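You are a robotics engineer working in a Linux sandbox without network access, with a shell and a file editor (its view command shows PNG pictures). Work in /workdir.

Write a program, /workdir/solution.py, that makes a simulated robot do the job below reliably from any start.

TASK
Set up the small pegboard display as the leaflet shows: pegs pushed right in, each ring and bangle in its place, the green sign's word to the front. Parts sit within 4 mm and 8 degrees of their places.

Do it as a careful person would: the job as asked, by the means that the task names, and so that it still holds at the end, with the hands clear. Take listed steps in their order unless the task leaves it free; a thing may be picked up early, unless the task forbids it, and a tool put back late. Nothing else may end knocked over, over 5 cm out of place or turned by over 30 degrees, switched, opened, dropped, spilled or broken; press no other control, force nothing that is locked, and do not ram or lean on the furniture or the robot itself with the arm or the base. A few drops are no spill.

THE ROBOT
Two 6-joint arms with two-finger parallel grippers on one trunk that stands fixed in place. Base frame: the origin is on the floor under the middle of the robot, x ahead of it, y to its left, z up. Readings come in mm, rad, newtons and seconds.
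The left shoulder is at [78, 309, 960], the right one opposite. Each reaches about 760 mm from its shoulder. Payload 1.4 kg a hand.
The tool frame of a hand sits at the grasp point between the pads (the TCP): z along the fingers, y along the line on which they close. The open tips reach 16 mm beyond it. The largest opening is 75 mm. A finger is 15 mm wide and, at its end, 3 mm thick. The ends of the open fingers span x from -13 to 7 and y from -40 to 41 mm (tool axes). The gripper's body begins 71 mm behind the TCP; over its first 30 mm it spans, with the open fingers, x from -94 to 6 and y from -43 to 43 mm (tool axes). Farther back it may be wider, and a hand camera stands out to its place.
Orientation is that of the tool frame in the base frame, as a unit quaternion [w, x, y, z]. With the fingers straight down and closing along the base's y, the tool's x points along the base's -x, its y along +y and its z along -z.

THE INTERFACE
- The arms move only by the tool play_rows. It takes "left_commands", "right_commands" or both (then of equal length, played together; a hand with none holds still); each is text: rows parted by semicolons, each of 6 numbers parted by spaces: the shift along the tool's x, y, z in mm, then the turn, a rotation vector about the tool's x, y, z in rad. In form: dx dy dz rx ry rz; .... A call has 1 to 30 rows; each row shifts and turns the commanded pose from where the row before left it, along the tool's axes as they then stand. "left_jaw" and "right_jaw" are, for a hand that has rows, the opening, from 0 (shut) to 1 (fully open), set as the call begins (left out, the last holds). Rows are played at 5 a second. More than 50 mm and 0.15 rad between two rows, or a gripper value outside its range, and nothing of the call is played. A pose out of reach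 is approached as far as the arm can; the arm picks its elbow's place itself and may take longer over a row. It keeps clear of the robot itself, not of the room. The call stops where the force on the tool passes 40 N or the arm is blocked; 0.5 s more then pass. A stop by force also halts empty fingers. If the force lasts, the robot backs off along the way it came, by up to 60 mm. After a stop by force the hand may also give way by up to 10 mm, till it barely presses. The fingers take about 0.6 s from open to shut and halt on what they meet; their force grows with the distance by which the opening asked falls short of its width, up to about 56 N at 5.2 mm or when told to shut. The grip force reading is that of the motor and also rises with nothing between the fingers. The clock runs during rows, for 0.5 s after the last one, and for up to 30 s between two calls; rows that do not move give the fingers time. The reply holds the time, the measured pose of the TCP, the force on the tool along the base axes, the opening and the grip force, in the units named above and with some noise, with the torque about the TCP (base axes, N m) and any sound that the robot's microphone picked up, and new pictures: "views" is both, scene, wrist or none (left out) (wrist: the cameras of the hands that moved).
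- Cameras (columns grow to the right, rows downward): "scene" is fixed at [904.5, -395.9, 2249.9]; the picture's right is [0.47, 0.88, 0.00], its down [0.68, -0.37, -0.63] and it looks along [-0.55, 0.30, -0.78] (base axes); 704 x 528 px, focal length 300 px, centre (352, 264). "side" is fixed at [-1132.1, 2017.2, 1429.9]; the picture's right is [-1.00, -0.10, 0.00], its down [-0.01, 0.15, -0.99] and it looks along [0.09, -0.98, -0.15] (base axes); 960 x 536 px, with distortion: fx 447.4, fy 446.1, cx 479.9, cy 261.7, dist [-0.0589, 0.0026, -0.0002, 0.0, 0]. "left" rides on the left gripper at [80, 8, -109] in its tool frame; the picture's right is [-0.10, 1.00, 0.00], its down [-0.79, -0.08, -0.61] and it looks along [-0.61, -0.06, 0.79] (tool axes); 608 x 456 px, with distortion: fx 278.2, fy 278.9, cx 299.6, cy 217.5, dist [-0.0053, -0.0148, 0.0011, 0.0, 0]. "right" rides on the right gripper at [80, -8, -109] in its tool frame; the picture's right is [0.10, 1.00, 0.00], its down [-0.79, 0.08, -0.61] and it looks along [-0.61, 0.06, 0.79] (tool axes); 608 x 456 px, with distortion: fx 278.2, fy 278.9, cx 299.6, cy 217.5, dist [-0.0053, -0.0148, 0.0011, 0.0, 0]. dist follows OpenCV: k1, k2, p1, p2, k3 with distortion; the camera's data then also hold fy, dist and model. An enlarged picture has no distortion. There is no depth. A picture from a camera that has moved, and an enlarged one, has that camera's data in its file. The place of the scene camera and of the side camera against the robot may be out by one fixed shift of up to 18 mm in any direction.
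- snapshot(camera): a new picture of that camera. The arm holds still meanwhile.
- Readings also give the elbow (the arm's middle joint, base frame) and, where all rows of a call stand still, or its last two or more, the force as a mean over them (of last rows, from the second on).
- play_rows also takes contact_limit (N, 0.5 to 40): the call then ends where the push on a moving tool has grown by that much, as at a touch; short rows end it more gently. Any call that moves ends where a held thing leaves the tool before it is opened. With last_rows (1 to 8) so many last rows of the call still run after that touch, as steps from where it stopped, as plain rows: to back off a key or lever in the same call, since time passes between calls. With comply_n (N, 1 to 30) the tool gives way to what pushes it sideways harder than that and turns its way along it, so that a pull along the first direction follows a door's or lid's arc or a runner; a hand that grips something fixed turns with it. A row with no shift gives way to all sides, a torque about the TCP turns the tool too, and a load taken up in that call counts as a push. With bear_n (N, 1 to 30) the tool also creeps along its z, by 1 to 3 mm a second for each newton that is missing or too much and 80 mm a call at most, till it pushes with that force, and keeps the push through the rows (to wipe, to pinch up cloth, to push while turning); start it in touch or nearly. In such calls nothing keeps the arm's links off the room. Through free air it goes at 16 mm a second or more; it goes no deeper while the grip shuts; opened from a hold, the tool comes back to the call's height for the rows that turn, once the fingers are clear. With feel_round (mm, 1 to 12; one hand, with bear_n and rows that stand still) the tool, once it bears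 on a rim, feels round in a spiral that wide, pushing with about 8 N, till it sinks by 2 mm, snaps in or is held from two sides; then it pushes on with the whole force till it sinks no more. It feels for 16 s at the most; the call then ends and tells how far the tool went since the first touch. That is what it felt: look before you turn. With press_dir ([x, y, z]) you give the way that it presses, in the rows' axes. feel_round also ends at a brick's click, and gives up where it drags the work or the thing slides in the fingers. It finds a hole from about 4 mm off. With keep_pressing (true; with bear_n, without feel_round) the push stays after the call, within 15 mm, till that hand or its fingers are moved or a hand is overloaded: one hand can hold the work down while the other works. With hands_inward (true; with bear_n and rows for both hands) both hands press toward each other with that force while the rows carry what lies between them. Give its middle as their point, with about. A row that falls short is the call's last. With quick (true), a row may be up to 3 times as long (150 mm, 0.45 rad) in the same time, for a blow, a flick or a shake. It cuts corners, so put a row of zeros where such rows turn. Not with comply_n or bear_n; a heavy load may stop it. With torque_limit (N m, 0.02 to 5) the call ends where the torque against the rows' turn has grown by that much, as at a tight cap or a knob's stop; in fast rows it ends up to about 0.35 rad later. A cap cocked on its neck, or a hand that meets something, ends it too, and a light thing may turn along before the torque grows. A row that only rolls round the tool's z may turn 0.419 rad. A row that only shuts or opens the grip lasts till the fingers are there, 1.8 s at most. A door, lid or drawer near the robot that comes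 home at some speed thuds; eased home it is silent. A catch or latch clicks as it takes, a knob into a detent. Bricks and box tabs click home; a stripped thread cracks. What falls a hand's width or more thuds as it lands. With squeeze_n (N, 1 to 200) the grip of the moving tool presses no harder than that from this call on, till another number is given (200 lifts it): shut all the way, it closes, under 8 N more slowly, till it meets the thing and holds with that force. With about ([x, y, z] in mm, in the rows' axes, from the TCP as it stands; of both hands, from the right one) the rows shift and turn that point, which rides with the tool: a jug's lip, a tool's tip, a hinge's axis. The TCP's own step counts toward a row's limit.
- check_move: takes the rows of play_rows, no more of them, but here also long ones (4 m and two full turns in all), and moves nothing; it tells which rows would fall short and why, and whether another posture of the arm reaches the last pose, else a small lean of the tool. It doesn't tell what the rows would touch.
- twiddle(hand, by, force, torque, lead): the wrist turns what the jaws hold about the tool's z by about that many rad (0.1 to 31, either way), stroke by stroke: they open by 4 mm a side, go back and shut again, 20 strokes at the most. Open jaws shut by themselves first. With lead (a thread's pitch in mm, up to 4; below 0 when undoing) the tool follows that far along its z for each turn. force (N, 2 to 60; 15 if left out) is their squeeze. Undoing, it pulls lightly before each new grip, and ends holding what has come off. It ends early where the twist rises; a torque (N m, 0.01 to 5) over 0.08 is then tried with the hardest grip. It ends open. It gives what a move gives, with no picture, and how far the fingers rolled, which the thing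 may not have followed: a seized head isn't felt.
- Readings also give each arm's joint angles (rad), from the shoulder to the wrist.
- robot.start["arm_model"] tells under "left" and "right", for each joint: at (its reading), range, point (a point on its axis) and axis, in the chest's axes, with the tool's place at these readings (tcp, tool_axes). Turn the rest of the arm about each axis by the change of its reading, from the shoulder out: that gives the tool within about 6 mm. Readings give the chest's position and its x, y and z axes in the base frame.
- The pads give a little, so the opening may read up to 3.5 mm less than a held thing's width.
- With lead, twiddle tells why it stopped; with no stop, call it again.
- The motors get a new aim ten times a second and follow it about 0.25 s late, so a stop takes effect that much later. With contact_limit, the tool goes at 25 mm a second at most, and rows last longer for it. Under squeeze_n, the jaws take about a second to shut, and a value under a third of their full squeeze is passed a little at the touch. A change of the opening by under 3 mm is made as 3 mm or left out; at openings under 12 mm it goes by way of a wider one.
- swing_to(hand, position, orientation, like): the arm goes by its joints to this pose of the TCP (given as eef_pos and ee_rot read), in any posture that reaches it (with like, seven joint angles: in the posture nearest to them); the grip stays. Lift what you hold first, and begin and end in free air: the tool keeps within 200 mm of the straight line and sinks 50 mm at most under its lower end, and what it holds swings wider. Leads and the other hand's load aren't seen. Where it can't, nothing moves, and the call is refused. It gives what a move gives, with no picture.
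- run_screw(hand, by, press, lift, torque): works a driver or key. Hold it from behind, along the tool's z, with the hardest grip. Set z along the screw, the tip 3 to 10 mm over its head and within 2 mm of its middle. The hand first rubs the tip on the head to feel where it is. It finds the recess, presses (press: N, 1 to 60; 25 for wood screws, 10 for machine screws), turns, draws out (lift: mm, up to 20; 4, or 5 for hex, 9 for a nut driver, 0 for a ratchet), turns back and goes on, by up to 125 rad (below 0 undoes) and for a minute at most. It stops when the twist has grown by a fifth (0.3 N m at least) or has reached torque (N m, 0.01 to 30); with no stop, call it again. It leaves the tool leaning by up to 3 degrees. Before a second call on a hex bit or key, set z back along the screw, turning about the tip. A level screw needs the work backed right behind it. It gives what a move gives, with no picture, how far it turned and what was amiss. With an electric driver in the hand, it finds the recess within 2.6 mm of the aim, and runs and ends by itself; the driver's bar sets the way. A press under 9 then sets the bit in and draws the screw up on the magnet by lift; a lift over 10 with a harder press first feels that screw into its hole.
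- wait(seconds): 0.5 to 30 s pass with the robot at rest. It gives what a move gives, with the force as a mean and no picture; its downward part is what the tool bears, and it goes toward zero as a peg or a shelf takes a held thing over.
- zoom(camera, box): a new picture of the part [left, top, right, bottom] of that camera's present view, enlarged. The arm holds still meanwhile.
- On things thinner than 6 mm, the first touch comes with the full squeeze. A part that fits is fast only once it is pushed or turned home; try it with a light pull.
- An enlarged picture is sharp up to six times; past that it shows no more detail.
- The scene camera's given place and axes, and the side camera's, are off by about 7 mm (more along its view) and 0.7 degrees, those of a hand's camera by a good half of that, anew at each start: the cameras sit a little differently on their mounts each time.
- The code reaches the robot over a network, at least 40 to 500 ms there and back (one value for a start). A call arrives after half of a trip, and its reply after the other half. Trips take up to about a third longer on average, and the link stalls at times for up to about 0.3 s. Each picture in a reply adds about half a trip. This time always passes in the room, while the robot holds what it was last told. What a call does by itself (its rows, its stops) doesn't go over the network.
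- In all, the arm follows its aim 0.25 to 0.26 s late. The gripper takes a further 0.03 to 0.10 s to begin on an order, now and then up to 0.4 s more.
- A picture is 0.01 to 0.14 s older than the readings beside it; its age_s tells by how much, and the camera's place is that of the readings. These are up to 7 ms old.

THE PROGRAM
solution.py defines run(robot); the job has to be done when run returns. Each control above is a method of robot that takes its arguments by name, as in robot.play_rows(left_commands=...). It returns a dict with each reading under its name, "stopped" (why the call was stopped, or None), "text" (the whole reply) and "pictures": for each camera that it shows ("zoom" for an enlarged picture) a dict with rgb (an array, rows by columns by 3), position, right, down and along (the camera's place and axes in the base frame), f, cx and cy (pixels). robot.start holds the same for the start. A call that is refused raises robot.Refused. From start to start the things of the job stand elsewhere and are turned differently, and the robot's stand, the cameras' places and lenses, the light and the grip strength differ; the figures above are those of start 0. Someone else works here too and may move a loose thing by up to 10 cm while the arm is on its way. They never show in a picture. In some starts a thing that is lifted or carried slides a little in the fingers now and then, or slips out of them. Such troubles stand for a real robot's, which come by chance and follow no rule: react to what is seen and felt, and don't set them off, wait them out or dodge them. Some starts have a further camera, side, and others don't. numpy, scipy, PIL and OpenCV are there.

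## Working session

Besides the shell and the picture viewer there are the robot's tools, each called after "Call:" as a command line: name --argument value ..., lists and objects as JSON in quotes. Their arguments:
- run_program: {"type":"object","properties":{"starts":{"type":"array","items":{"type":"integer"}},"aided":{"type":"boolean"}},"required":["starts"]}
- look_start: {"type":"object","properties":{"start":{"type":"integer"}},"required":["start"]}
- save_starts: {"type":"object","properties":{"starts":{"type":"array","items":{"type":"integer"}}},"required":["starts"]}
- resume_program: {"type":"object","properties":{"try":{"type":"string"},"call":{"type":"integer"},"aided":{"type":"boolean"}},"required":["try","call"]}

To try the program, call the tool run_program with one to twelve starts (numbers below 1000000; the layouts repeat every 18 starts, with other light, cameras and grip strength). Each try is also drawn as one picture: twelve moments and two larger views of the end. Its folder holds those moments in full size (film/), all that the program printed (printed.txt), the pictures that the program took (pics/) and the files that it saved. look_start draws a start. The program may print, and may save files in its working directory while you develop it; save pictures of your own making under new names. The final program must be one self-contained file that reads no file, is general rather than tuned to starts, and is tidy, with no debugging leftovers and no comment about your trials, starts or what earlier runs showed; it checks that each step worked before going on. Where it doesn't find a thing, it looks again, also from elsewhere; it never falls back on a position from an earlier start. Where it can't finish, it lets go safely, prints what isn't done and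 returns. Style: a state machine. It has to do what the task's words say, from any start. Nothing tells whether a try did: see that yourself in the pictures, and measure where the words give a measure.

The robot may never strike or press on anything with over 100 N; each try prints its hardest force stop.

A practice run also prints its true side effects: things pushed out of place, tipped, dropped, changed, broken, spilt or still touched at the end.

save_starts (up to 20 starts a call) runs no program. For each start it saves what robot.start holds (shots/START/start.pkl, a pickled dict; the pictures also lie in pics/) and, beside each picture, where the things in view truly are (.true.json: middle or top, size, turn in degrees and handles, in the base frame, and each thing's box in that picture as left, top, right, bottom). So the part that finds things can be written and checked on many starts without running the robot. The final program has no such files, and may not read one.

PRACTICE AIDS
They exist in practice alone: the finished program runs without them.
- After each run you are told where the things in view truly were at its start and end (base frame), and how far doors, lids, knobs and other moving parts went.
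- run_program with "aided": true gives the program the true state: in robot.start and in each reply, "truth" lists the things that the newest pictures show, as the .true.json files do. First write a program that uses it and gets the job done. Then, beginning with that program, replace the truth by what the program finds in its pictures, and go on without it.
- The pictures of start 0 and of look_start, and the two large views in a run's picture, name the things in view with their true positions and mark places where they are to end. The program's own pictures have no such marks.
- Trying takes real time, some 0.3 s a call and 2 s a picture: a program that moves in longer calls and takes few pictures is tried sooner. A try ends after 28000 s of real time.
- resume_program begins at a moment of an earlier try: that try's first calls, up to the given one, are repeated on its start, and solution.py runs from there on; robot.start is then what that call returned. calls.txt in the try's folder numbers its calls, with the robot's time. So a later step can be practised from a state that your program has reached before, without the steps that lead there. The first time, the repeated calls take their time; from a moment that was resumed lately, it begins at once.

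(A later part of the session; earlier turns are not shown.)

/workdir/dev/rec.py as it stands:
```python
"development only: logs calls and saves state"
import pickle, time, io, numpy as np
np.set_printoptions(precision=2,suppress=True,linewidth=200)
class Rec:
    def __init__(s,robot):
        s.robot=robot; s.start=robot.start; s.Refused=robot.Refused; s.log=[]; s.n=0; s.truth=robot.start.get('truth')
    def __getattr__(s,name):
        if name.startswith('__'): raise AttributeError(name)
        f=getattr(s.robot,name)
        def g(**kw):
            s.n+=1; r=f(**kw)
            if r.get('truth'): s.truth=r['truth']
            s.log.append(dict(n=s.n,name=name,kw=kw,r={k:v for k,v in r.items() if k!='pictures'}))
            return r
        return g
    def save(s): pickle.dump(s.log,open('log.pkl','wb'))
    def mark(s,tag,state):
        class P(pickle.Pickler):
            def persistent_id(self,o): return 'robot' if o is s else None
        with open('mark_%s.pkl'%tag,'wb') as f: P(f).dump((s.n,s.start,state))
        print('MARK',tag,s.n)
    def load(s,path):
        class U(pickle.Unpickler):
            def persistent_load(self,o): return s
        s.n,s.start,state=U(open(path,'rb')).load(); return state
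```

```bash
cd /workdir; cat dev/find.py; cat dev/dbg.py
```

```text
from see import *
#BEGIN


# ---------------------------------------------------------------- finding the parts

FLAT = np.eye(4)
# Shape, colour, period of the turn about the vertical in degrees, and the ways it may lie: (orientation, height).
KINDS = {"foot": (FOOT, "foot", 180, [(FLAT, 17.0)]),
         "board": (BOARD, "board", 180, [(FLAT, 125.0)]),
         "shelf": (SHELF, "shelf", 180, [(FLAT, 8.5)]),
         "sign": (SIGN, "green", 180, [(FLAT, 22.3)]),
         "peg": (PEG, "peg", 360, [(turn("y", 90), 19.0)]),
         "cone": (CONE, "cone", 0, [(FLAT, 24.0)]),
         "ring": (RING, "gold", 0, [(FLAT, 4.5)])}
KINDS.update({colour: (BANGLE, colour, 0, [(FLAT, 8.0)]) for colour in ("orange", "teal", "pink", "purple")})
COUNTS = {"peg": 6, "cone": 2, "ring": 2}
BENCH = (160, 860, -480, 520)
CELL = 2.0


def votes(picture, grid, views, boxes=(), steep=2):
    """Mean, over the views that see them, of a picture's values at the points of a grid."""
    total, weights = 0.0, 0.0
    for view in views:
        weight = (view.sample(view.open, grid) > 250) * np.abs(unit(grid - view.eye)[..., 2]) ** steep
        if len(boxes):
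            weight[weight > 0] *= ~hidden(view.eye, grid[weight > 0], boxes)
        if weight.any():
            total, weights = total + weight * view.sample(picture(view), grid), weights + weight
    return (total / (weights + 0.012 * len(views)) + 0 * grid[..., 0]).astype(np.float32)


def coloured(colour):
    return lambda view: likeness(tint(view.blurred(0.5)) - view.arm.grey, colour).astype(np.float32)


def holed(view):
    """Dark spots on the board's colour."""
    image = view.blurred(1.0)
    closed = cv2.morphologyEx(image, cv2.MORPH_CLOSE, np.ones((17, 17), np.uint8))
    around = cv2.erode(likeness(tint(closed) - view.arm.grey, "board"), np.ones((9, 9), np.uint8))
    return (np.clip((tint(closed) - tint(image))[..., 0] / 0.3, 0, 1) * around).astype(np.float32)


def stencil(shape, T):
    """Weights that score a shape's outline from above: positive on it, negative round it."""
    n = int((np.linalg.norm(shape.half) + 10) / CELL)
    grid = ground(-n * CELL, n * CELL + 1, -n * CELL, n * CELL + 1, CELL, 0)
    body = np.any([shape.inside(apply(inv(T), grid + z * UP)) for z in (-0.7 * shape.half.min(), 0, 3)], 0)
    away = cv2.distanceTransform(np.uint8(~body), cv2.DIST_L2, 3) * CELL
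    rim = (away > 2.5) & (away < 9)
    return (body / body.sum() - rim / rim.sum()).astype(np.float32)


def peaks(scores, poses, grid, count, half):
    """The best poses by a stack of score maps, one map for each orientation."""
    best, which, found = scores.max(0), scores.argmax(0), []
    for _ in range(count):
        at = np.unravel_index(best.argmax(), best.shape)
        found.append((float(best[at]), moved(poses[which[at]], grid[at] * [1, 1, 0])))
        best[Box(found[-1][1], half).distance(grid + found[-1][1][2, 3] * UP) < 12] = -1
    return found


def guesses(kind, views, area, count, boxes=()):
    """Rough poses of things of a kind within an area of the bench, with their scores."""
    shape, colour, period, ways = KINDS[kind]
    grid = ground(*area, CELL, 0)
    scores, poses = [], []
    for way, height in ways:
        turns = [shift(z=TABLE + height) @ turn("z", yaw) @ way for yaw in np.arange(-period / 2, period / 2 + 1e-6, 4)]
        if kind == "board":
            heights = {hole[2] for hole in HOLES.values()}
            maps = [votes(holed, grid + (TABLE + height + z) * UP, views, boxes, 0) for z in heights]
            vote = sum(cv2.GaussianBlur(cv2.dilate(m, np.ones((3, 3))), (0, 0), 2) for m in maps) / len(maps)
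            for T in turns:
                steps = [(T[:3, :3] @ HOLES[0, column])[:2] / CELL for column in range(5)]
                scores.append(sum(np.roll(vote, step.round().astype(int), (0, 1)) for step in steps) / 5)
        else:
            level = TABLE + height + {"foot": 12, "sign": 16, "cone": -18}.get(kind, 1)
            vote = votes(coloured(colour), grid + level * UP, views, boxes)
            scores += [cv2.filter2D(vote, -1, stencil(shape, pose(T[:3, :3])), borderType=cv2.BORDER_CONSTANT) for T in turns]
        poses += turns
    taken = np.any([box.distance(grid + (TABLE + 12) * UP) < 6 + shape.half.min() for box in boxes], 0)
    return peaks(np.array(scores) - taken, poses, grid, count, shape.half)


def resting_play(kind, T, reach, level=True):
    """How freely a thing on the bench may shift and turn in a fit, and the frame for that."""
    lift, lean = (1.0, 0.5) if level else (8.0, 2.0)
    if kind == "board":
        return [reach, reach, max(lift, 2), lean, 5.0, 5.0], T
    return [reach, reach, lift, lean, lean, 5.0], pose(p=T[:3, 3])


def refine(kind, T, views, boxes=(), reach=6.0, level=True):
    """Fits a thing that lies on the bench, from a rough pose."""
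    play, frame = resting_play(kind, T, reach, level)
    return fit(*KINDS[kind][:2], T, views, play, reach, boxes, frame)


def find(kind, views, area=BENCH, count=1, boxes=(), level=True):
    """Fits of the things of a kind that the views show in an area, the most trustworthy first."""
    shape, fits = KINDS[kind][0], []
    for score, T in guesses(kind, views, area, count + 6, boxes):
        if score < 0.2 or len(fits) > count + 1 - sum(f.support > 0.8 for f in fits) // count:
            break
        starts = [T]
        if kind in ("foot", "peg"):
            starts.append(moved(turn("z", 180) @ pose(T[:3, :3]), T[:3, 3]))
        if kind in ("sign", "shelf"):
            starts += [T @ shift(y=y) for y in (-10, 10)]
        if kind == "board":
            T = T @ shift(x=9 * np.sign(sum(T[:3, 0] @ (T[:3, 3] - v.eye) for v in views)))
            starts = [T @ shift(y=y) @ turn("y", lean) for y in (-45, 0, 45) for lean in (-3, 3)]
        best = max((refine(kind, S, views, boxes, 6.0 if level else 10.0, level) for S in starts), key=lambda f: f.support)
        best.score = score
        if not level or abs(best.pose[2, 3] - T[2, 3]) < 6:
            fits.append(best)
    fits.sort(key=lambda f: -f.support - f.score)
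    return [f for n, f in enumerate(fits)
            if all(np.linalg.norm(f.pose[:3, 3] - g.pose[:3, 3]) > shape.half.min() + 8 for g in fits[:n])]


def reframe(M, views):
    """Moves the whole calibrated frame."""
    for arm in {v.arm for v in views}:
        arm.base = M @ arm.base
    for view in views:
        view.place()


def lettering(T, side, views, boxes):
    """Contrast of the print on one face of the sign; an unseen face gets a value between blank and printed."""
    y, z = np.meshgrid(np.arange(-58.0, 59), np.arange(-9.0, 13))
    face = apply(T, np.stack([0 * y + side * SIGN.half[0], y, z], -1))
    total, weights = 0.027 * 0.005, 0.005
    for view in views:
        back = view.eye - face.mean((0, 1))
        detail = side * (back @ T[:3, 0]) / (back @ back) * view.f[0]
        seen = (view.sample(view.open, face) > 250) & ~hidden(view.eye, face.reshape(-1, 3), boxes).reshape(y.shape)
        if detail > 0.1 and seen.mean() > 0.6:
            light = tint(view.sample(view.rgb, face))[..., 0]
            marks = cv2.GaussianBlur(light - cv2.blur(light, (15, 1)), (0, 0), 1.3)
            total, weights = total + detail ** 2 * marks[seen].std(), weights + detail ** 2
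    return total / weights


def level_by(things):
    """The move of the frame that puts fitted things (kind, pose) at their heights over a level bench."""
    points = np.array([T[:3, 3] for _, T in things])
    middle = points.mean(0)
    rows = np.c_[np.ones(len(points)), points[:, 1] - middle[1], middle[0] - points[:, 0]]
    short = TABLE + np.array([KINDS[kind][3][0][1] for kind, _ in things]) - points[:, 2]
    rise, *tilt = least_squares(lambda x: rows @ x - short, np.zeros(3), loss="cauchy", f_scale=0.7).x
    return pose(rot(np.r_[tilt, 0]), middle + rise * UP) @ pose(p=-middle)


def inventory(views):
    """Levels the calibrated frame and finds the kit: a list of (kind, pose)."""
    feet = find("foot", views, level=False)
    if not feet:
        return []
    F = feet[0].pose
    reframe(shift(*F[:2, 3], TABLE + 17) @ turn("z", yaw_of(F)) @ inv(F), views)
    things, boxes = [], []
    for kind in KINDS:
        for found in find(kind, views, BENCH, COUNTS.get(kind, 1), boxes)[:COUNTS.get(kind, 1)]:
            if found.support > 0.45:
                things.append((kind, found.pose))
                boxes += [Box(found.pose, KINDS[kind][0].half)] * (kind in ("foot", "board"))

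    def refined(level):
        return [(kind, refine(kind, T, views, boxes * (kind not in ("foot", "board")), 3.0, level).pose) for kind, T in things]

    M = level_by([thing for thing in refined(False) if thing[0] != "board"])
    reframe(M, views)
    things, boxes = [(kind, M @ T) for kind, T in things], [Box(M @ box.pose, box.half) for box in boxes]
    return [(kind, faced(T, views, boxes) if kind == "sign" else T) for kind, T in refined(True)]


def faced(T, views, boxes):
    """The pose of the sign, turned so that its word is on the front face."""
    return T @ turn("z", 180) if lettering(T, 1, views, boxes) > lettering(T, -1, views, boxes) else T


def matted(view):
    tints = tint(view.blurred(1.0)) - view.arm.grey
    return np.float32((np.hypot(tints[..., 1], tints[..., 2]) < 0.075) & (tints[..., 0] < 0.22))
"development only: logs, marks and resumes"
import os; os.environ["OMP_NUM_THREADS"]=os.environ["OPENBLAS_NUM_THREADS"]="1"
import sys,os,time,pickle,traceback,json,glob; sys.path.insert(0,'/workdir/tmp')
import core,see,find,plan,act,job
from job import *
from rec import Rec
cv2.setNumThreads(1)
G=type('G',(),dict(E=None,robot=None,job=None,t0=time.time(),pic=0,stop=None,fits=[]))
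SAVE_SIGHTS=True
Arm.routes=0; Arm.synchronous=True; Goal.placed=False; Goal.picks=0; Job.viewer=None; Thing.seen=0; Grip.squeeze=200
NAME={'foot':'display foot','board':'small pegboard','shelf':'ring shelf','peg':'display peg','cone':'ring cone','ring':'wide band ring','bangle':'resin bangle','sign':'header sign'}
def _lost(s,thing): Trouble.__init__(s,'the %s is not where it was'%getattr(thing,'kind','?')); s.thing=thing
Lost.__init__=_lost
def P(*a):
    with open('log.txt','a') as f: print('[%d]'%G.robot.n,*a,file=f)
def truth_of(thing,T=None):
    T=thing.pose if T is None else T
    c=[t for t in (G.robot.truth or []) if t['name']==NAME[thing.family] and 'centre' in t]
    if not c or G.E is None: return None
    p=apply(G.E,T[:3,3]); t=min(c,key=lambda t:np.linalg.norm(p-t['centre']))
    return t,p-t['centre']
def align(bench):
    src=[];dst=[]; G.E=np.eye(4)
    f=truth_of(bench.foot)
    if f is None: G.E=None; return
    G.E=pose(p=-f[1])
    for it in range(3):
        src=[];dst=[]
        for th in bench.things:
            r=truth_of(th)
            if r is not None and np.linalg.norm(r[1])<(16,6,3)[it] and th.kind!='board': src.append(th.pose[:3,3]); dst.append(r[0]['centre'])
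        if len(src)<3: return
        src=np.array(src);dst=np.array(dst); a=src-src.mean(0); b=dst-dst.mean(0)
        R=turn('z',np.degrees(np.arctan2((a[:,0]*b[:,1]-a[:,1]*b[:,0]).sum(),(a[:,:2]*b[:,:2]).sum())))
        G.E=pose(p=dst.mean(0)*[1,1,0])@R@pose(p=-src.mean(0)*[1,1,0])
    P('aligned',len(src),np.abs(apply(G.E,src)-dst).max(0))
_fit=see.careful_fit
def fit_(*a,**k):
    f=_fit(*a,**k); G.fits=G.fits[-8:]+[(f,a[:8])]; return f
act.careful_fit=fit_
_sight=act.sight
def sight_(bench,thing,views,*a,**k):
    T0=thing.pose; G.fits=[]; ok=_sight(bench,thing,views,*a,**k); f,args=min(G.fits,key=lambda x:np.abs(x[0].pose-thing.pose).sum()); r=truth_of(thing,f.pose); v=views[-1]
    fr=thing.holder.pose if thing.holder else np.eye(4)
    d=fr[:3,:3].T@(f.pose[:3,3]-T0[:3,3]); w=np.degrees(fr[:3,:3].T@log(f.pose[:3,:3]@T0[:3,:3].T))
    P('  sight',thing.kind,'held' if thing.holder else '','' if ok else 'FAILED','sup %.2f/%.2f n %d'%(f.support,f.edges,f.seen),'d',d.round(1),w.round(1),'' if r is None else 'err %s'%r[1].round(1))
    if not hasattr(v,'im'): v.im=v.rgb[...,::-1].copy(); v.no=G.robot.n
    p,px,n,b=outline(args[0],f.pose,v,args[6] if len(args)>6 else ())
    for u in px: cv2.circle(v.im,(int(u[0]*8),int(u[1]*8)),8,(0,0,255) if thing.holder else (0,255,0),-1,cv2.LINE_AA,3)
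    cv2.imwrite('s%04d.jpg'%v.no,v.im)
    if SAVE_SIGHTS:
        import copy,types
        w=copy.copy(v); w.arm=types.SimpleNamespace(grey=v.arm.grey,name=v.arm.name); w.blurs={}; del w.im
        w.rgb=cv2.imencode('.png',v.rgb,[cv2.IMWRITE_PNG_COMPRESSION,1])[1]; w.open=cv2.imencode('.png',v.open)[1]
        os.makedirs('sights',exist_ok=True)
        pickle.dump(dict(view=w,kind=thing.kind,args=args[:3]+(None,)+args[4:],pose=f.pose,held=bool(thing.holder),truth=r and r[0],E=G.E),open('sights/%d_%s.pkl'%(v.no,thing.kind),'wb'))
    return ok
act.sight=job.sight=sight_
_sunk=act.sunk
def sunk_(peg,view,place):
    r=_sunk(peg,view,place); P('  sunk %.1f'%r,apply(inv(place),apply(peg.pose,(0,0,38.8)))-[0,0,21.5],'tilt',np.degrees(inv(place)[:2,:3]@peg.pose[:3,2]).round(1)); return r
act.sunk=sunk_
_settle=Arm.settle
def settle_(s,*a,**k):
    n=G.robot.n; r=_settle(s,*a,**k); P('  settle %.2f in %d'%(r,G.robot.n-n)); return r
Arm.settle=settle_
_take=Arm.take
def take_(s,r):
    x=[l for l in r['text'].split('\n') if l.strip() and not l.startswith(('clock','left_','right_','chest','head','truth')) and 'joints allow' not in l]
    if r['stopped'] or x: P('  !',s.name,r['stopped'],' '.join(x)[:300])
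    return _take(s,r)
Arm.take=take_
_grip=Arm.grip
def grip_(s,gap,*a,**k):
    _grip(s,gap,*a,**k)
    if gap==0: P('  grip',s.name,s.gap)
Arm.grip=grip_
def statics(j): return (j.bench.clutter+[a.postures for a in j.arms]) if j.bench else []
def mark(j,state):
    if j.bench is None: return
    st=statics(j)
    if not os.path.exists('static.pkl'): pickle.dump((st,G.robot.start),open('static.pkl','wb'))
    class Pk(pickle.Pickler):
        def persistent_id(s,o):
            if o is G.robot: return 'robot'
            for k,x in enumerate(st):
                if o is x: return k
    for a in j.arms: a.reply=None
    os.makedirs('marks',exist_ok=True)
    f='marks/%d.pkl'%G.robot.n
    if not os.path.exists(f): Pk(open(f,'wb')).dump((j,state,G.E))
def unmark(folder,call,robot=None):
    st,start=pickle.load(open(folder+'/static.pkl','rb'))
    class U(pickle.Unpickler):
        def persistent_load(s,o): return robot if o=='robot' else st[o]
    j,state,E=U(open('%s/marks/%d.pkl'%(folder,call),'rb')).load()
    for t in j.bench.things: t.shape=KINDS[t.kind][0]
    return j,state,E,start
_enter=Job.enter
def enter_(j,state):
    mark(j,state); t=time.process_time()
    if G.stop and G.stop(j,state): return None
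    P(state.name,j.step.thing.kind if j.step else '','%.0fs'%(time.time()-G.t0))
    n=_enter(j,state)
    if n is State.RECOVER: P('  TROUBLE',j.trouble,[f.name for f in traceback.extract_tb(j.trouble.__traceback__)][1:]); j.trouble.__traceback__=None
    if state is State.SURVEY and j.bench: align(j.bench); P('foot',spot_of(j.bench.foot.pose))
    th=j.step.thing if j.step else None
    if state is State.PICK and th.holder: P('  by',th.holder.name,[g.pose.round(3).tolist() for g in GRIPS[th.family]].index(th.grip.pose.round(3).tolist()))
    if state is State.CHECK: P('  misfit %.1f mm %.1f deg'%j.step.misfit(),(inv(j.step.host.pose)@th.pose-j.step.local)[:3,3])
    if state is State.SLIDE: P('  foot',spot_of(j.bench.foot.pose),'goal',j.course[-1])
    return n
Job.enter=enter_
def begin(robot,stop=None):
    G.robot=Rec(robot); G.stop=stop; G.job=Job(G.robot)
    try: G.job.run()
    finally: G.robot.save()
def resume(robot,folder,call,stop=None,before=None):
    G.robot=Rec(robot); G.stop=stop
    G.job,state,G.E,G.robot.start=unmark('/workdir/runs/'+folder,call,G.robot); G.robot.n=call
    if before: state=before(G.job) or state
    try: G.job.run(state)
    finally: G.robot.save()
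```

```bash
cd /workdir; sed -n 1,300p dev/plan.py
```

```text
from find import *
#BEGIN


# ---------------------------------------------------------------- the things on the bench

SEAT = shift(8.25, 0, 106.5)
PEG_HOLES = [(3, 0), (3, 2), (2, 4), (0, 0), (0, 2), (0, 4)]
BANGLE_HOLES = {"orange": (0, 0), "teal": (0, 2), "pink": (0, 4), "purple": (2, 4)}
LYING = turn("y", 90)
SHELF_PLACE = shift(-35.5, 45, -44)
RECESSES = [shift(0, y, 28.5) for y in (36, -36)]
RING_PLACE = shift(z=10.0)
SIGN_PLACE = shift(z=125.8)


def peg_place(hole):
    return pose(p=HOLES[hole]) @ shift(x=-30.5) @ LYING


def bangle_place(colour):
    return pose(p=HOLES[BANGLE_HOLES[colour]]) @ shift(-35.5, 0, -25) @ LYING


class Thing:
    """A part of the kit. It rides on its carrier, which is an arm or another thing, or lies on the bench."""

    def __init__(self, kind, T):
        self.kind, self.carrier, self.local = kind, None, T
        self.shape, self.colour = KINDS[kind][:2]
        self.family = "bangle" if self.shape is BANGLE else kind
        self.grip, self.seen = None, 0

    @property
    def pose(self):
        return self.local if self.carrier is None else self.carrier.pose @ self.local

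    @property
    def holder(self):
        return self.carrier if isinstance(self.carrier, Arm) else None

    def put(self, T, carrier=None):
        self.carrier, self.local = carrier, T if carrier is None else inv(carrier.pose) @ T

    def solids(self, T=None):
        T = self.pose if T is None else T
        slices = {"peg": [(0, 7.2, 39), (-35, 9, 4)], "cone": [(-14, 14, 10), (5, 11.6, 9), (19, 6.5, 5)]}
        if self.kind in slices:
            return [Can(T @ shift(z=z), (r, r, h)) for z, r, h in slices[self.kind]]
        return [(Can if isinstance(self.shape, Turned) else Box)(T, self.shape.half)]

    def screens(self):
        """Solids that follow the thing's outline closely."""
        if self.kind == "cone":
            return [Can(self.pose @ shift(z=z), (r, r, 8)) for z, r in ((-16, 13.5), (0, 8.7), (16, 5.5))]
        if self.kind == "peg":
            return self.solids()
        if isinstance(self.shape, Turned):
            return [Can(self.pose, self.shape.half).bored(self.shape.bore)]
        return [Box(self.pose, self.shape.half - 1)]

    def balls(self, T=None):
        T = self.pose if T is None else T
        return Box(T, self.shape.half).balls(max(self.shape.half.min(), self.shape.half.max() / 7, 9.0))

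    def likes(self):
        """Turns that leave the thing as it is."""
        if isinstance(self.shape, Turned):
            return np.array([turn("z", a) for a in range(0, 360, 15)])
        return np.array([FLAT, turn("z", 180)] if self.kind in ("board", "shelf") else [FLAT])


class Clutter:
    """Unknown things beside the mat: a flat-topped mound, steep-sided or sloping, over a mask of the bench."""
    ORIGIN = np.array([100.0, -700.0])
    GRID = ground(100, 1100, -700, 700, 4.0, TABLE)

    def __init__(self, mask, height, slope):
        inside, outside = (cv2.distanceTransform(np.uint8(m), cv2.DIST_L2, 5) * 4 for m in (mask, ~mask))
        self.away, self.top, self.slope = np.minimum(outside, 1e3) - inside, TABLE + height, np.radians(slope)
        self.low, self.high = np.array([0, -2e3, 0]), np.array([2e3, 2e3, self.top])

    def distance(self, points):
        cell = np.clip(((points[..., :2] - self.ORIGIN) / 4).round().astype(int), 0, np.array(self.away.shape) - 1)
        side = self.away[cell[..., 0], cell[..., 1]] * np.sin(self.slope) + (points[..., 2] - TABLE) * np.cos(self.slope)
        return np.maximum(side, points[..., 2] - self.top)


class Bench:
    """What is known of the work place."""

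    def __init__(self, things, views):
        self.things = things
        self.foot, self.board, self.shelf, self.sign = (self.all(k)[0] for k in ("foot", "board", "shelf", "sign"))
        B = self.board.pose
        self.rack = Box(moved(turn("z", yaw_of(B)), [*apply(B, [0, 0, -100])[:2], TABLE + 20]), (44, 63, 21))
        self.cradle = self.cradle_under([peg.pose for peg in self.all("peg")])
        mat = votes(matted, Clutter.GRID, views, self.screens()) > 0.3
        for solid in self.solids(clutter=False):
            mat |= solid.distance(Clutter.GRID + 8 * UP) < (22 if solid.half.max() > 60 else 12)
        rest = cv2.morphologyEx(np.uint8(~mat), cv2.MORPH_OPEN, np.ones((4, 4), np.uint8)) > 0
        behind = Clutter.GRID[..., 0] > self.foot.pose[0, 3] + 70
        self.clutter = [Clutter(rest, 28, 90), Clutter(rest & behind, 230, 65)]

    @staticmethod
    def cradle_under(pegs):
        axis = unit(np.median([T[:3, 2] for T in pegs], 0) * [1, 1, 0])
        frame = turn("z", np.degrees(np.arctan2(axis[1], axis[0])))
        places = apply(inv(frame), [T[:3, 3] for T in pegs])
        middle = [np.median(places[:, 0]) - 4, (places[:, 1].min() + places[:, 1].max()) / 2, TABLE + 8]
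        return Box(frame @ pose(p=middle), (22, max(np.ptp(places[:, 1]) / 2 + 24, 115), 8))

    def all(self, family):
        return [t for t in self.things if t.family == family]

    def riders(self, thing):
        """The thing with all that rides on it."""
        return [thing] + [r for t in self.things if t.carrier is thing for r in self.riders(t)]

    def solids(self, *without, clutter=True):
        """All obstacles but for some things, their riders and what the hands hold."""
        skip = [r for t in list(without) + [t for t in self.things if t.holder] for r in self.riders(t)]
        found = [s for t in self.things if t not in skip for s in t.solids()]
        return found + [self.rack, self.cradle] + (self.clutter if clutter else [])

    def screens(self, *without, size=60):
        """The robot's platform and the things from some size on, which may hide something from a camera."""
        return TRUNK[:1] + [s for t in self.things if t not in without and t.shape.half.max() > size for s in t.screens()]


# ---------------------------------------------------------------- ways to hold the things

FINGER = np.array([(6, -71), (6, 16), (-7, 16), (-21, -10), (-40, -34), (-63, -52)], float)


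def section(pitch, depth):
    """Of a leaning finger: the height over the TCP and the extent of its cut at a depth above its lowest point."""
    x, _, z = apply(hand(0, pitch), np.insert(FINGER, 1, 0, axis=1)).T
    low = int(np.argmin(z))
    back = np.interp(z[low] + depth, z[low::-1], x[low::-1])
    front = np.interp(z[low] + depth, z[low:], x[low:])
    return z[low] + depth, max(back, x[low] - 16), front


class Grip:
    """A pose of the tool in a thing's frame, the opening to come with, the width to expect, and a cost."""

    def __init__(self, T, opening, width, cost=0.0, picks=True, places=True, squeeze=200):
        self.pose, self.opening, self.width, self.cost = T, opening, width, cost
        self.picks, self.places, self.squeeze = picks, places, squeeze


def pinch(point, heading, pitch, depth):
    """The tool pose whose pads are centred on a point and reach by the depth below it."""
    height, back, front = section(pitch, depth)
    return pose(p=point) @ turn("z", heading) @ shift(-(back + front) / 2, 0, -height) @ hand(0, pitch)


def slot_depth(pitch):
    """How deep a leaning finger goes into the foot's slot before it comes near the walls."""
    return max(d for d in np.arange(3, 10, 0.25) if np.ptp(section(pitch, d)[1:]) < 15.2)


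GRIPS = {
    "foot": [Grip(pinch((8.25, y, 17), h, p, slot_depth(p)), 34, 19.3, 0.6 + abs(p - 30) / 60)
             for y in (-140.3, 140.3) for h in (0, 180) for p in (0, 15, 30, 45, 52)]
    + [Grip(pinch((x, y, 11), h, p, 9), width + 12, width, abs(y) / 200 + abs(p - 30) / 60)
       for x, width in ((-31.8, 61.4), (40.1, 44.8)) for y in (0, -50, 50, -95, 95) for h in (-90, 90) for p in (15, 30, 45)],
    "board": [Grip(shift(0, y, 103.5) @ hand(-90, p), 50, 18, (y / 35) ** 2 + abs(p - 45) / 40)
              for y, p in [(y, p) for y in (0, 12, 24, 36) for p in (30, 40, 48, 55)] + [(24, 62), (36, 62), (46, 69)]],
    "sign": [Grip(pinch((0, y * np.sign(h), 10), h, p, 12), 48, 31.5, abs(y) / 60 + abs(p - 35) / 50)
             for y in (0, -22, -44) for h in (-90, 90) for p in (0, 20, 35, 45, 52)],
    "shelf": [Grip(pinch((0, y, 1), -90, p, 6.5), 64, 50, abs(y) / 100 + abs(p - 20) / 60, places=False)
              for y in (0, -45, 45) for p in (-15, 0, 20, 40)]
    + [Grip(shift(-8, 0, 0) @ hand(h, 90, r) @ shift(z=-8), 34, 17, abs(h) / 50, picks=False)
       for h in (0, -15, 15, -30, 30, -45, 45) for r in (-90, 90)]
    + [Grip(shift(-4, 63, 0) @ hand(h, 90, r) @ shift(z=-10), 34, 17, 1.0, picks=False)
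       for h in (-75, -55, -35) for r in (-90, 90)],
    "peg": [Grip(inv(LYING) @ pinch((31.5, 0, 0), 0, p, 7), 22, 9.8, abs(p) / 25, places=False)
            for p in (-20, -10, 0, 10, 20, 30, 40)]
    + [Grip(shift(z=-34.5) @ turn("y", a) @ shift(z=-8), 30, 18, abs(a + 22) / 50, picks=False) for a in (-10, -21, -32, -43, -54)],
    "cone": [Grip(pinch((0, 0, -14.5), 0, p, 4.5), 40, 28, abs(abs(p) - 36) / 100) for p in (-42, -39, -36, -30, -20, 15, 30, 44)]
    + [Grip(pinch((0, 0, z + 3), 0, p, 3), 34, 21 - 0.54 * z, 1.5 + z / 8, places=False, squeeze=20)
       for z, p in ((-6, 44), (-6, 50), (0, 40), (0, 47), (0, 54), (6, 44), (6, 51), (6, 58), (10, 61))],
    "ring": [Grip(pinch((0, 0, 0), 0, p, 3.2), 36, 22.7, abs(p - 25) / 40) for p in (-12, 0, 15, 25, 35, 45)],
    "bangle": [Grip(pinch((0, y, 0), 0, p, 5), 22, 6, abs(p - 15) / 50) for y in (-34, 34) for p in (-15, 0, 15, 30, 42)],
}
ABOVE = [(0, 0, 24), (0, 0, 58)]
BACK = [(30, 0, 0), (48, 0, 22)]


class Station:
    """Where a thing lies or is to go: its poses, and the shifts by which it leaves them, the nearest first.

    The empty hand leaves by the hovers: each goes back along the fingers, toward the robot, and up.
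    A thing that is put in aslant also passes through a tilt."""

    def __init__(self, poses, way, hovers=ABOVE, costs=0.0, tilt=None):
        self.poses, self.way, self.hovers = np.reshape(poses, (-1, 4, 4)), np.array(way, float), hovers
        self.costs, self.tilts = costs + np.zeros(len(self.poses)), [] if tilt is None else [tilt]

    def stops(self, tool):
        """All poses through which a tool passes, its pose at the station first."""
        return np.array([tool, *self.backed(tool)] + [T @ tool for T in [pose(p=d) for d in self.way] + self.tilts])

    def backed(self, tool):
        """Tool poses drawn back from the thing."""
        poses = np.array([tool] * len(self.hovers))
        for T, (back, near, up) in zip(poses, self.hovers):
            T[..., :3, 3] += [-near, 0, up] - back * T[..., :3, 2]
        return poses


def lying(thing, T=None):
    """The station from which a thing is picked up."""
    T = thing.pose if T is None else T
    if thing.kind == "peg":
        return Station(moved(turn("z", np.degrees(np.arctan2(T[1, 2], T[0, 2]))) @ LYING, T[:3, 3]), [20 * UP, 55 * UP])
    if thing.kind == "board":
        return Station(T @ thing.likes(), [42 * UP, 52 * UP], [(0, 0, 34), (0, 10, 50)])
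    return Station(T @ thing.likes(), [20 * UP, 60 * UP])


def destination(thing, T, board):
    """The station of a thing's place T in a display whose board has the given pose."""
    front, up = -board[:3, 0], board[:3, 2]
    if thing.kind == "board":
        tilt = T @ shift(z=-82) @ turn("x", -3) @ turn("y", -10) @ shift(z=117) @ inv(T)
        return Station(T, [38 * up, 50 * up + 25 * front], [(0, 0, 32), (10, 20, 42)], tilt=tilt)
    if thing.kind == "sign":
        tilt = T @ shift(z=-4) @ turn("y", -10) @ shift(z=22) @ inv(T)
        return Station(T, [20 * up, 28 * up + 20 * front], [(0, 0, 20), (10, 6, 30)], tilt=tilt)
    poses, costs = T @ thing.likes(), 0.0
    if thing.kind == "ring":
        return Station(poses, [26 * UP, 45 * UP], [(0, 0, 24), (0, 0, 45)])
    if thing.family == "bangle":
        # A peg droops in its hole, and so does what hangs on it.
        poses = shift(*T[:3, 3] - UP) @ pose(rot(-0.05 * board[:3, 1])) @ shift(*-T[:3, 3]) @ poses
        poses = np.vstack([poses, poses @ turn("x", 180)])
    if thing.kind == "shelf":
        # A level hand is hard to come by, so the shelf may come down with its front edge a little higher.
        tilts, edge = np.array([0, 3, 6]), pose(board[:3, :3], T[:3, 3] - 25 * front)
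        poses, costs = np.vstack([edge @ turn("y", a) @ inv(edge) @ poses for a in tilts]), np.repeat(tilts / 10, 2)
    way = {"peg": [(22, 0), (36, 14)], "shelf": [(0, 14), (14, 45)], "cone": [(0, 9), (32, 11)],
           "bangle": [(0, 9), (52, 10)]}[thing.family]
    return Station(poses, [a * front + b * up for a, b in way], BACK, costs)


def source(bench, thing):
    """The station from which a thing is taken, and the grips for that."""
    if thing.carrier is None:
        return lying(thing), [g for g in GRIPS[thing.family] if g.picks and (g.places or len(bench.riders(thing)) == 1)]
    return destination(thing, thing.pose, bench.board.pose), [g for g in GRIPS[thing.family] if g.places]


def stretch(q):
    """Cost of a nearly straight elbow, with which small moves turn out badly."""
    return 3 * np.maximum(1.0 - q[..., 2], 0)


def rate(arm, grips, station, solids):
    """Cost of each grip (rows) at each pose of a station (columns); infinite where it cannot be used."""
    tools = station.poses[None] @ np.array([g.pose for g in grips])[:, None]
    costs = np.full(tools.shape[:2], np.inf)
    index = np.argwhere(arm.room(arm.solve(tools)) > 0.03)
    if not len(index):
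        return costs
    tools = tools[tuple(index.T)]
    stops = station.stops(tools)
    q = arm.solve(stops)
    room = arm.room(q).min(0)
    screens = TRUNK[:1] + [solid for solid in solids if type(solid) is Box and solid.half.max() > 115]
    blind = hidden((stops[1] @ arm.mount)[:, :3, 3], station.poses[index[:, 1], :3, 3] + [-15, 0, 8], screens)
    good = (room > 0.02) & (np.abs(q - q[0]).max((0, 2)) < 0.75)
    for opening in {g.opening for g in grips}:
        chosen = good & (np.array([g.opening for g in grips])[index[:, 0]] == opening)
        if chosen.any():
            free = arm.clearance(q[:, chosen], solids, opening, np.zeros((0, 4)))
            tight = 2.5 / np.maximum(free[0] + 1.5, 0.1) + 4 / np.maximum(free[1:].min(0) + 1.5, 0.1)
            cost = 0.08 / room[chosen] + tight + 0.15 * np.abs(q[0, chosen, 5]) + stretch(q[0, chosen]) + blind[chosen]
            costs[tuple(index[chosen].T)] = np.where(free.min(0) > 0.5, cost, np.inf)
    return costs + station.costs + np.array([g.cost for g in grips])[:, None]


# ---------------------------------------------------------------- from hand to hand

def ball_gap(a, r, b, s):
    """Least distance between two sets of spheres (..., n, 3)."""
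    square = (a ** 2).sum(-1)[..., None] + (b ** 2).sum(-1)[..., None, :] - 2 * a @ np.swapaxes(b, -1, -2)
    return (np.sqrt(np.maximum(square, 0)) - r[:, None] - s).min((-1, -2))


def hands_gap(gap, other_gap, other):
    """Least distance between two hands with these openings; other is the second one's pose in the first one's frame."""
    a, b = hand_balls(gap), hand_balls(other_gap)
    return ball_gap(a[:, :3], a[:, 3], apply(other, b[:, :3]), b[:, 3])


def easy_postures(arm):
    """Joint angles with much room that have the tool over the middle of the bench."""
```

```bash
cd /workdir; sed -n 300,570p dev/plan.py
```

```text
    """Joint angles with much room that have the tool over the middle of the bench."""
    q = np.random.default_rng(0).uniform(LOW + 0.25, HIGH - 0.25, (600000, 6)) * [0.6, 1, 1, 1, 1, 1]
    p = np.vstack([forward(arm.base, part)[:, :3, 3].copy() for part in np.split(q, 60)])
    q = q[np.all((p > [250, -170, 860]) & (p < [480, 170, 1080]), 1)]
    return q[arm.room(q) > 0.2]


def meeting(giver, first, second, thing, solids):
    """The best way for the other hand to take a thing by the second grip: cost, the giver's posture, the grip's pose."""
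    taker, best = giver.other, (np.inf, None, None)
    mine, theirs = hand_balls(first.opening), hand_balls(second.opening)
    postures = giver.postures
    tools = forward(giver.base, postures)
    for like in thing.likes()[::2 if thing.kind == "peg" else 1]:
        rel = inv(first.pose) @ like @ second.pose
        moments = [(first.width, second.opening, rel @ shift(z=-d)) for d in (0, 12, 25, 55)]
        moments += [(first.opening, second.width, shift(z=d) @ rel) for d in (0, 12, 25, 55)]
        apart = min(hands_gap(*moment) for moment in moments)
        if apart < 2.5:
            continue
        stops = np.array([tools @ rel, tools @ rel @ shift(z=-55)])
        q = taker.solve(stops)
        room = np.minimum(taker.room(q).min(0), giver.room(giver.solve(tools @ shift(z=-55))))
        cost = 0.15 / np.maximum(room, 1e-3) + 8 / apart + (tools[:, 2, 3] - 860) / 300 + np.abs(tools[:, 0, 3] - 380) / 300
        order = np.argsort(cost)[:150]
        order = order[(room[order] > 0.1) & (cost[order] < best[0])]
        if not len(order):
            continue
        load = thing.balls(inv(first.pose))
        free = np.minimum(giver.clearance(postures[order], solids, first.opening, load),
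                          taker.clearance(q[:, order], solids, second.opening, load[:0]).min(0))
        a, r = arm_balls(giver.base, postures[order], mine)
        b, s = arm_balls(taker.base, q[0, order], theirs)
        free = np.minimum(free, np.minimum(ball_gap(a[:, :10], r[:10], b, s), ball_gap(a, r, b[:, :10], s[:10])) - 15)
        if np.any(free > 22):
            k = order[np.argmax(free > 22)]
            best = (cost[k], postures[k], like @ second.pose)
    return best


# ---------------------------------------------------------------- planning a transfer

class Transfer:
    """Ways to bring a thing to a station: directly, from hand to hand, or by setting it down in between.

    The solids are those of the moment; later are those that will be there when it goes on from a rest."""

    def __init__(self, bench, arms, thing, goal, later=None):
        self.bench, self.arms, self.thing, self.goal = bench, arms, thing, goal
        self.solids = bench.solids(thing)
        self.later = self.solids if later is None else later
        self.known = {}

    def placing(self, arm, grips):
        return np.where([[g.places] for g in grips], rate(arm, grips, self.goal, self.later), np.inf)

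    def handing(self, arm, grip):
        """The best handover to a grip that places the thing: cost, the giver's posture, the taker's grip."""
        seconds = [g for g in GRIPS[self.thing.family] if not g.picks]
        if arm not in self.known:
            self.known[arm] = self.placing(arm.other, seconds).min(1) if seconds else []
        costs, best = self.known[arm], (np.inf, None, None)
        for k in np.argsort(costs):
            if costs[k] + 1.5 < best[0]:
                cost, posture, T = meeting(arm, grip, seconds[k], self.thing, self.later)
                if cost + costs[k] < best[0]:
                    best = (cost + costs[k], posture, Grip(T, seconds[k].opening, seconds[k].width))
        return best

    def onward(self, arm, grips, spent):
        """Cost of finishing from each grip without setting the thing down; hopeless ones are left out."""
        costs = self.placing(arm, grips).min(1)
        for k in np.argsort(spent):
            if np.isinf(costs[k]) and spent[k] + 3 < np.min(spent + costs):
                costs[k] = self.handing(arm, grips[k])[0] + 1
        return costs

    def rests(self, keep_out=None):
        """A station of free places to set the thing down, each with the cost of going on from there."""
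        thing, bench = self.thing, self.bench
        spots = free_spots(thing, self.solids + self.later + (keep_out or []), bench.foot.pose)
        if not spots:
            raise Trouble("there is no free place for the %s" % thing.kind)
        stations = [lying(thing, T) for T in spots]
        station = Station([s.poses for s in stations], stations[0].way, stations[0].hovers)
        grips, costs = [g for g in GRIPS[thing.family] if g.picks], np.full(len(spots), np.inf)
        for arm in self.arms:
            picks = rate(arm, grips, station, self.later).reshape(len(grips), len(spots), -1).min(2)
            costs = np.minimum(costs, (picks + np.minimum(self.onward(arm, grips, picks.min(1)), 12)[:, None]).min(0))
        station.costs += np.repeat(costs, len(stations[0].poses))
        return station

    def pick(self, rests=None):
        """The best first grip: cost, arm, grip and the number of the thing's pose; toward rests if they are given."""
        (start, grips), best = source(self.bench, self.thing), (np.inf, None, None, None)
        for arm in self.arms:
            picks = rate(arm, grips, start, self.solids)
            spent = picks.min(1)
            if np.isinf(spent.min()):
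                continue
            costs = spent + (self.onward(arm, grips, spent) if rests is None else rate(arm, grips, rests, self.solids).min(1))
            k = int(np.argmin(costs))
            if costs[k] < best[0]:
                best = (costs[k], arm, grips[k], int(picks[k].argmin()))
        return best


def free_spots(thing, solids, foot):
    """Poses on the free mat, spread over the part of the bench that the arms reach."""
    way, height = KINDS[thing.kind][3][0]
    height = 9.0 if thing.kind == "peg" else height
    yaws = {"sign": (90, 65, 115, 0, 180), "shelf": (90, 45, 135, 0), "peg": (0,)}.get(thing.kind, (0,))
    grid = ground(230, 720, -460, 480, 14.0, TABLE + height).reshape(-1, 3)
    spots = []
    for yaw in yaws:
        balls = thing.balls(turn("z", yaw) @ way)
        free = least_distance(grid[:, None] + balls[:, :3], balls[:, 3], solids)
        ahead = Box(foot @ shift(x=-160), (110, 130, 100)).distance(grid) < 0
        cost = np.where(free > 9, 40 / np.maximum(free, 1) + ahead + np.linalg.norm(grid - thing.pose[:3, 3], axis=1) / 500, np.inf)
        for _ in range(40 // len(yaws)):
            k = int(np.argmin(cost))
            if np.isinf(cost[k]):
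                break
            spots.append(moved(turn("z", yaw) @ way, grid[k]))
            cost[np.linalg.norm(grid - grid[k], axis=1) < 40] = np.inf
    return spots


# ---------------------------------------------------------------- where the foot has to stand

RIM = np.array([(x, y, 0) for x in np.linspace(-62.5, 62.5, 9) for y in np.linspace(-150, 150, 21)
                if abs(x) > 62 or abs(y) > 149])


def spot_of(T):
    return np.array([T[0, 3], T[1, 3], yaw_of(T)])


def standing(spots):
    """Poses of the foot at spots (x, y, yaw in degrees)."""
    x, y, a = np.moveaxis(np.asarray(spots, float), -1, 0)
    c, s, o = np.cos(np.radians(a)), np.sin(np.radians(a)), 0 * a
    return np.stack([c, -s, o, x, s, c, o, y, o, o, o + 1, o + TABLE + 17, o, o, o, o + 1], -1).reshape(a.shape + (4, 4))


def sweep(a, b):
    """Spots on the straight way from a to b, both included."""
    return np.linspace(a, b, int(max(np.linalg.norm((b - a)[:2]) / 8, abs(b[2] - a[2]) / 3)) + 2)


def display(bench, F):
    """The things in the leaflet's order, each with its place when the foot stands at F."""
    B = F @ SEAT
    return ([(bench.board, B)] + [(peg, B @ peg_place(hole)) for peg, hole in zip(bench.all("peg"), PEG_HOLES)]
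            + [(bench.shelf, B @ SHELF_PLACE)]
            + [(cone, B @ SHELF_PLACE @ T) for cone, T in zip(bench.all("cone"), RECESSES)]
            + [(t, B @ bangle_place(t.kind)) for t in bench.all("bangle")] + [(bench.sign, B @ SIGN_PLACE)])


def board_grips(bench, arm):
    """The grips by which the board can be lifted from its rack."""
    costs = rate(arm, GRIPS["board"], lying(bench.board), []).min(1)
    return [g for g, cost in zip(GRIPS["board"], costs) if np.isfinite(cost)]


def awkwardness(bench, arms, F):
    """The highest cost of mounting any of the parts when the foot stands at F."""
    solids, worst = bench.foot.solids(F) + [bench.rack, bench.cradle] + bench.clutter, 0.0
    for thing, T in display(bench, F):
        grips = board_grips(bench, arms[0]) if thing is bench.board else [g for g in GRIPS[thing.family] if g.places]
        station = destination(thing, T, F @ SEAT)
        worst = max(worst, min(rate(arm, grips, station, solids).min() for arm in arms))
        solids += thing.solids(T)
        if np.isinf(worst):
            break
    return worst


def reach_costs(bench, arms, spots):
    """For many spots of the foot: how near sign, board, cone and shelf are to the limits of the arms' reach."""
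    total = np.zeros(len(spots))
    for thing, T, grips, users in ((bench.sign, SEAT @ SIGN_PLACE, GRIPS["sign"], arms[:1]),
                                   (bench.board, SEAT, board_grips(bench, arms[0]), arms[:1]),
                                   (bench.all("cone")[0], SEAT @ SHELF_PLACE @ RECESSES[1], GRIPS["cone"][:2], arms[:1]),
                                   (bench.shelf, SEAT @ SHELF_PLACE, [g for g in GRIPS["shelf"] if g.places], arms)):
        station, left = destination(thing, T, SEAT), np.isfinite(total)
        tools = station.poses[None] @ np.array([g.pose for g in grips])[:, None]
        stops = standing(spots[left])[:, None, None, None] @ station.stops(tools)[[0, 1, -2, -1]]
        costs = []
        for arm in users:
            q = arm.solve(stops)
            room = slack(q - arm.offset).min(1) - 0.04
            cost = 0.12 / np.abs(room) + stretch(q[:, 0]) + station.costs + np.array([[g.cost] for g in grips])
            costs.append(np.where(room > 0, cost, np.inf).min((1, 2), initial=np.inf))
        total[left] += np.min(costs, 0)
    return total


def in_the_way(bench, gaps, margin, moved_off):
    """Cost of clearing each of many ways of the foot; gaps tells their distances from a list of solids."""
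    fixed = gaps([bench.rack, bench.cradle] + bench.clutter[:1] + bench.board.solids())
    cost = np.where(fixed > margin - 4, 6 / np.maximum(fixed, 1), np.inf)
    blockers = {}
    for thing in bench.things:
        if thing.kind not in ("foot", "board") and thing not in moved_off:
            gap = gaps(thing.solids())
            blockers[thing] = gap < margin
            cost += np.where(gap < margin, {"sign": 2.5, "shelf": 2.0, "peg": 4.0}.get(thing.kind, 1.2), 0.3 * (gap < 20))
    return cost, blockers


def slide_gaps(start, goals):
    """Gives the least distances of straight slides from the start to each goal from some solids."""
    spots = start + (goals - start)[:, None] * np.linspace(0.15, 1, 7)[:, None]
    T = standing(spots)
    points = (RIM @ np.swapaxes(T[..., :3, :3], -1, -2) + T[..., None, :3, 3] - 11 * UP).reshape(len(goals), -1, 3)
    return lambda solids: least_distance(points, np.zeros(points.shape[1]), solids)


def foot_plan(bench, arms):
    """Spots through which to slide the foot, and the things that have to be moved off first."""
    here = spot_of(bench.foot.pose)
    corners, blocking = [here], []
    if abs(here[2]) > 75:
        centres = np.array([(x, y, here[2]) for x in np.arange(500, 650, 6.0) for y in here[1] + np.arange(-150, 151, 10.0)])
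        middles, slides = standing(centres)[:, None, :3, 3] - 11 * UP, slide_gaps(here, centres)
        cost, blockers = in_the_way(bench, lambda solids: np.minimum(slides(solids), np.min(
            [s.distance(middles)[:, 0] for s in solids], 0) - np.hypot(62.5, 150)), 12, [])
        cost += np.linalg.norm(centres[:, :2] - here[:2], axis=1) / 150 + np.abs(centres[:, 0] - 560) / 60
        k = int(np.argmin(cost))
        if np.isinf(cost[k]):
            raise Trouble("there is no room to turn the foot round")
        blocking = [t for t in blockers if blockers[t][k]]
        corners += [centres[k], np.r_[centres[k, :2], 20.0]]
    start = corners[-1]
    goals = np.array([(x, y, a) for x in np.arange(460, 650, 8.0) for y in start[1] + np.arange(-120, 121, 15.0)
                      for a in np.arange(-4, 37, 4.0)])
    cost = reach_costs(bench, arms, goals) + np.linalg.norm((goals - start) / [150, 150, 60], axis=1)
    goals, cost = goals[np.isfinite(cost)], cost[np.isfinite(cost)]
    extra, blockers = in_the_way(bench, slide_gaps(start, goals), 10, blocking)
    best = (np.inf, None)
    for k in np.argsort(cost + extra)[:40]:
        if cost[k] + extra[k] + 1.4 < best[0]:
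            best = min(best, (cost[k] + extra[k] + awkwardness(bench, arms, standing(goals[k])), k), key=lambda b: b[0])
    if best[1] is None:
        raise Trouble("there is no place for the foot at which the arms reach all of the display")
    return corners + [goals[best[1]]], blocking + [t for t in blockers if blockers[t][best[1]]]


def stroke(bench, arms, way):
    """The arm and grip that slide the foot farthest along a way of spots, and how many of the spots that takes."""
    solids, grips, feet = bench.solids(bench.foot), GRIPS["foot"], standing(way)
    best = (np.inf, None, None, 0)
    for arm in arms:
        starts = rate(arm, grips, Station(feet[0], [0 * UP]), solids)[:, 0]
        for grip, cost in zip(grips, starts):
            if np.isinf(cost):
                continue
            tools = feet @ grip.pose
            q = arm.solve(np.array([tools, shift(z=26) @ tools]))
            room = arm.room(q).min(0)
            good = (room > 0.04) & (arm.clearance(q, solids, grip.opening).min(0) > 4)
            good[1:] &= np.abs(np.diff(q[0], axis=0)).max(1) < 0.25
            n = int(np.argmin(np.r_[good, False]))
            if n > 1:
                cost += 0.08 / room[:n].min() + (2 + 5 * (1 - n / len(way))) * (n < len(way))
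                best = min(best, (cost, arm, grip, n), key=lambda b: b[0])
    return best[1:]
```

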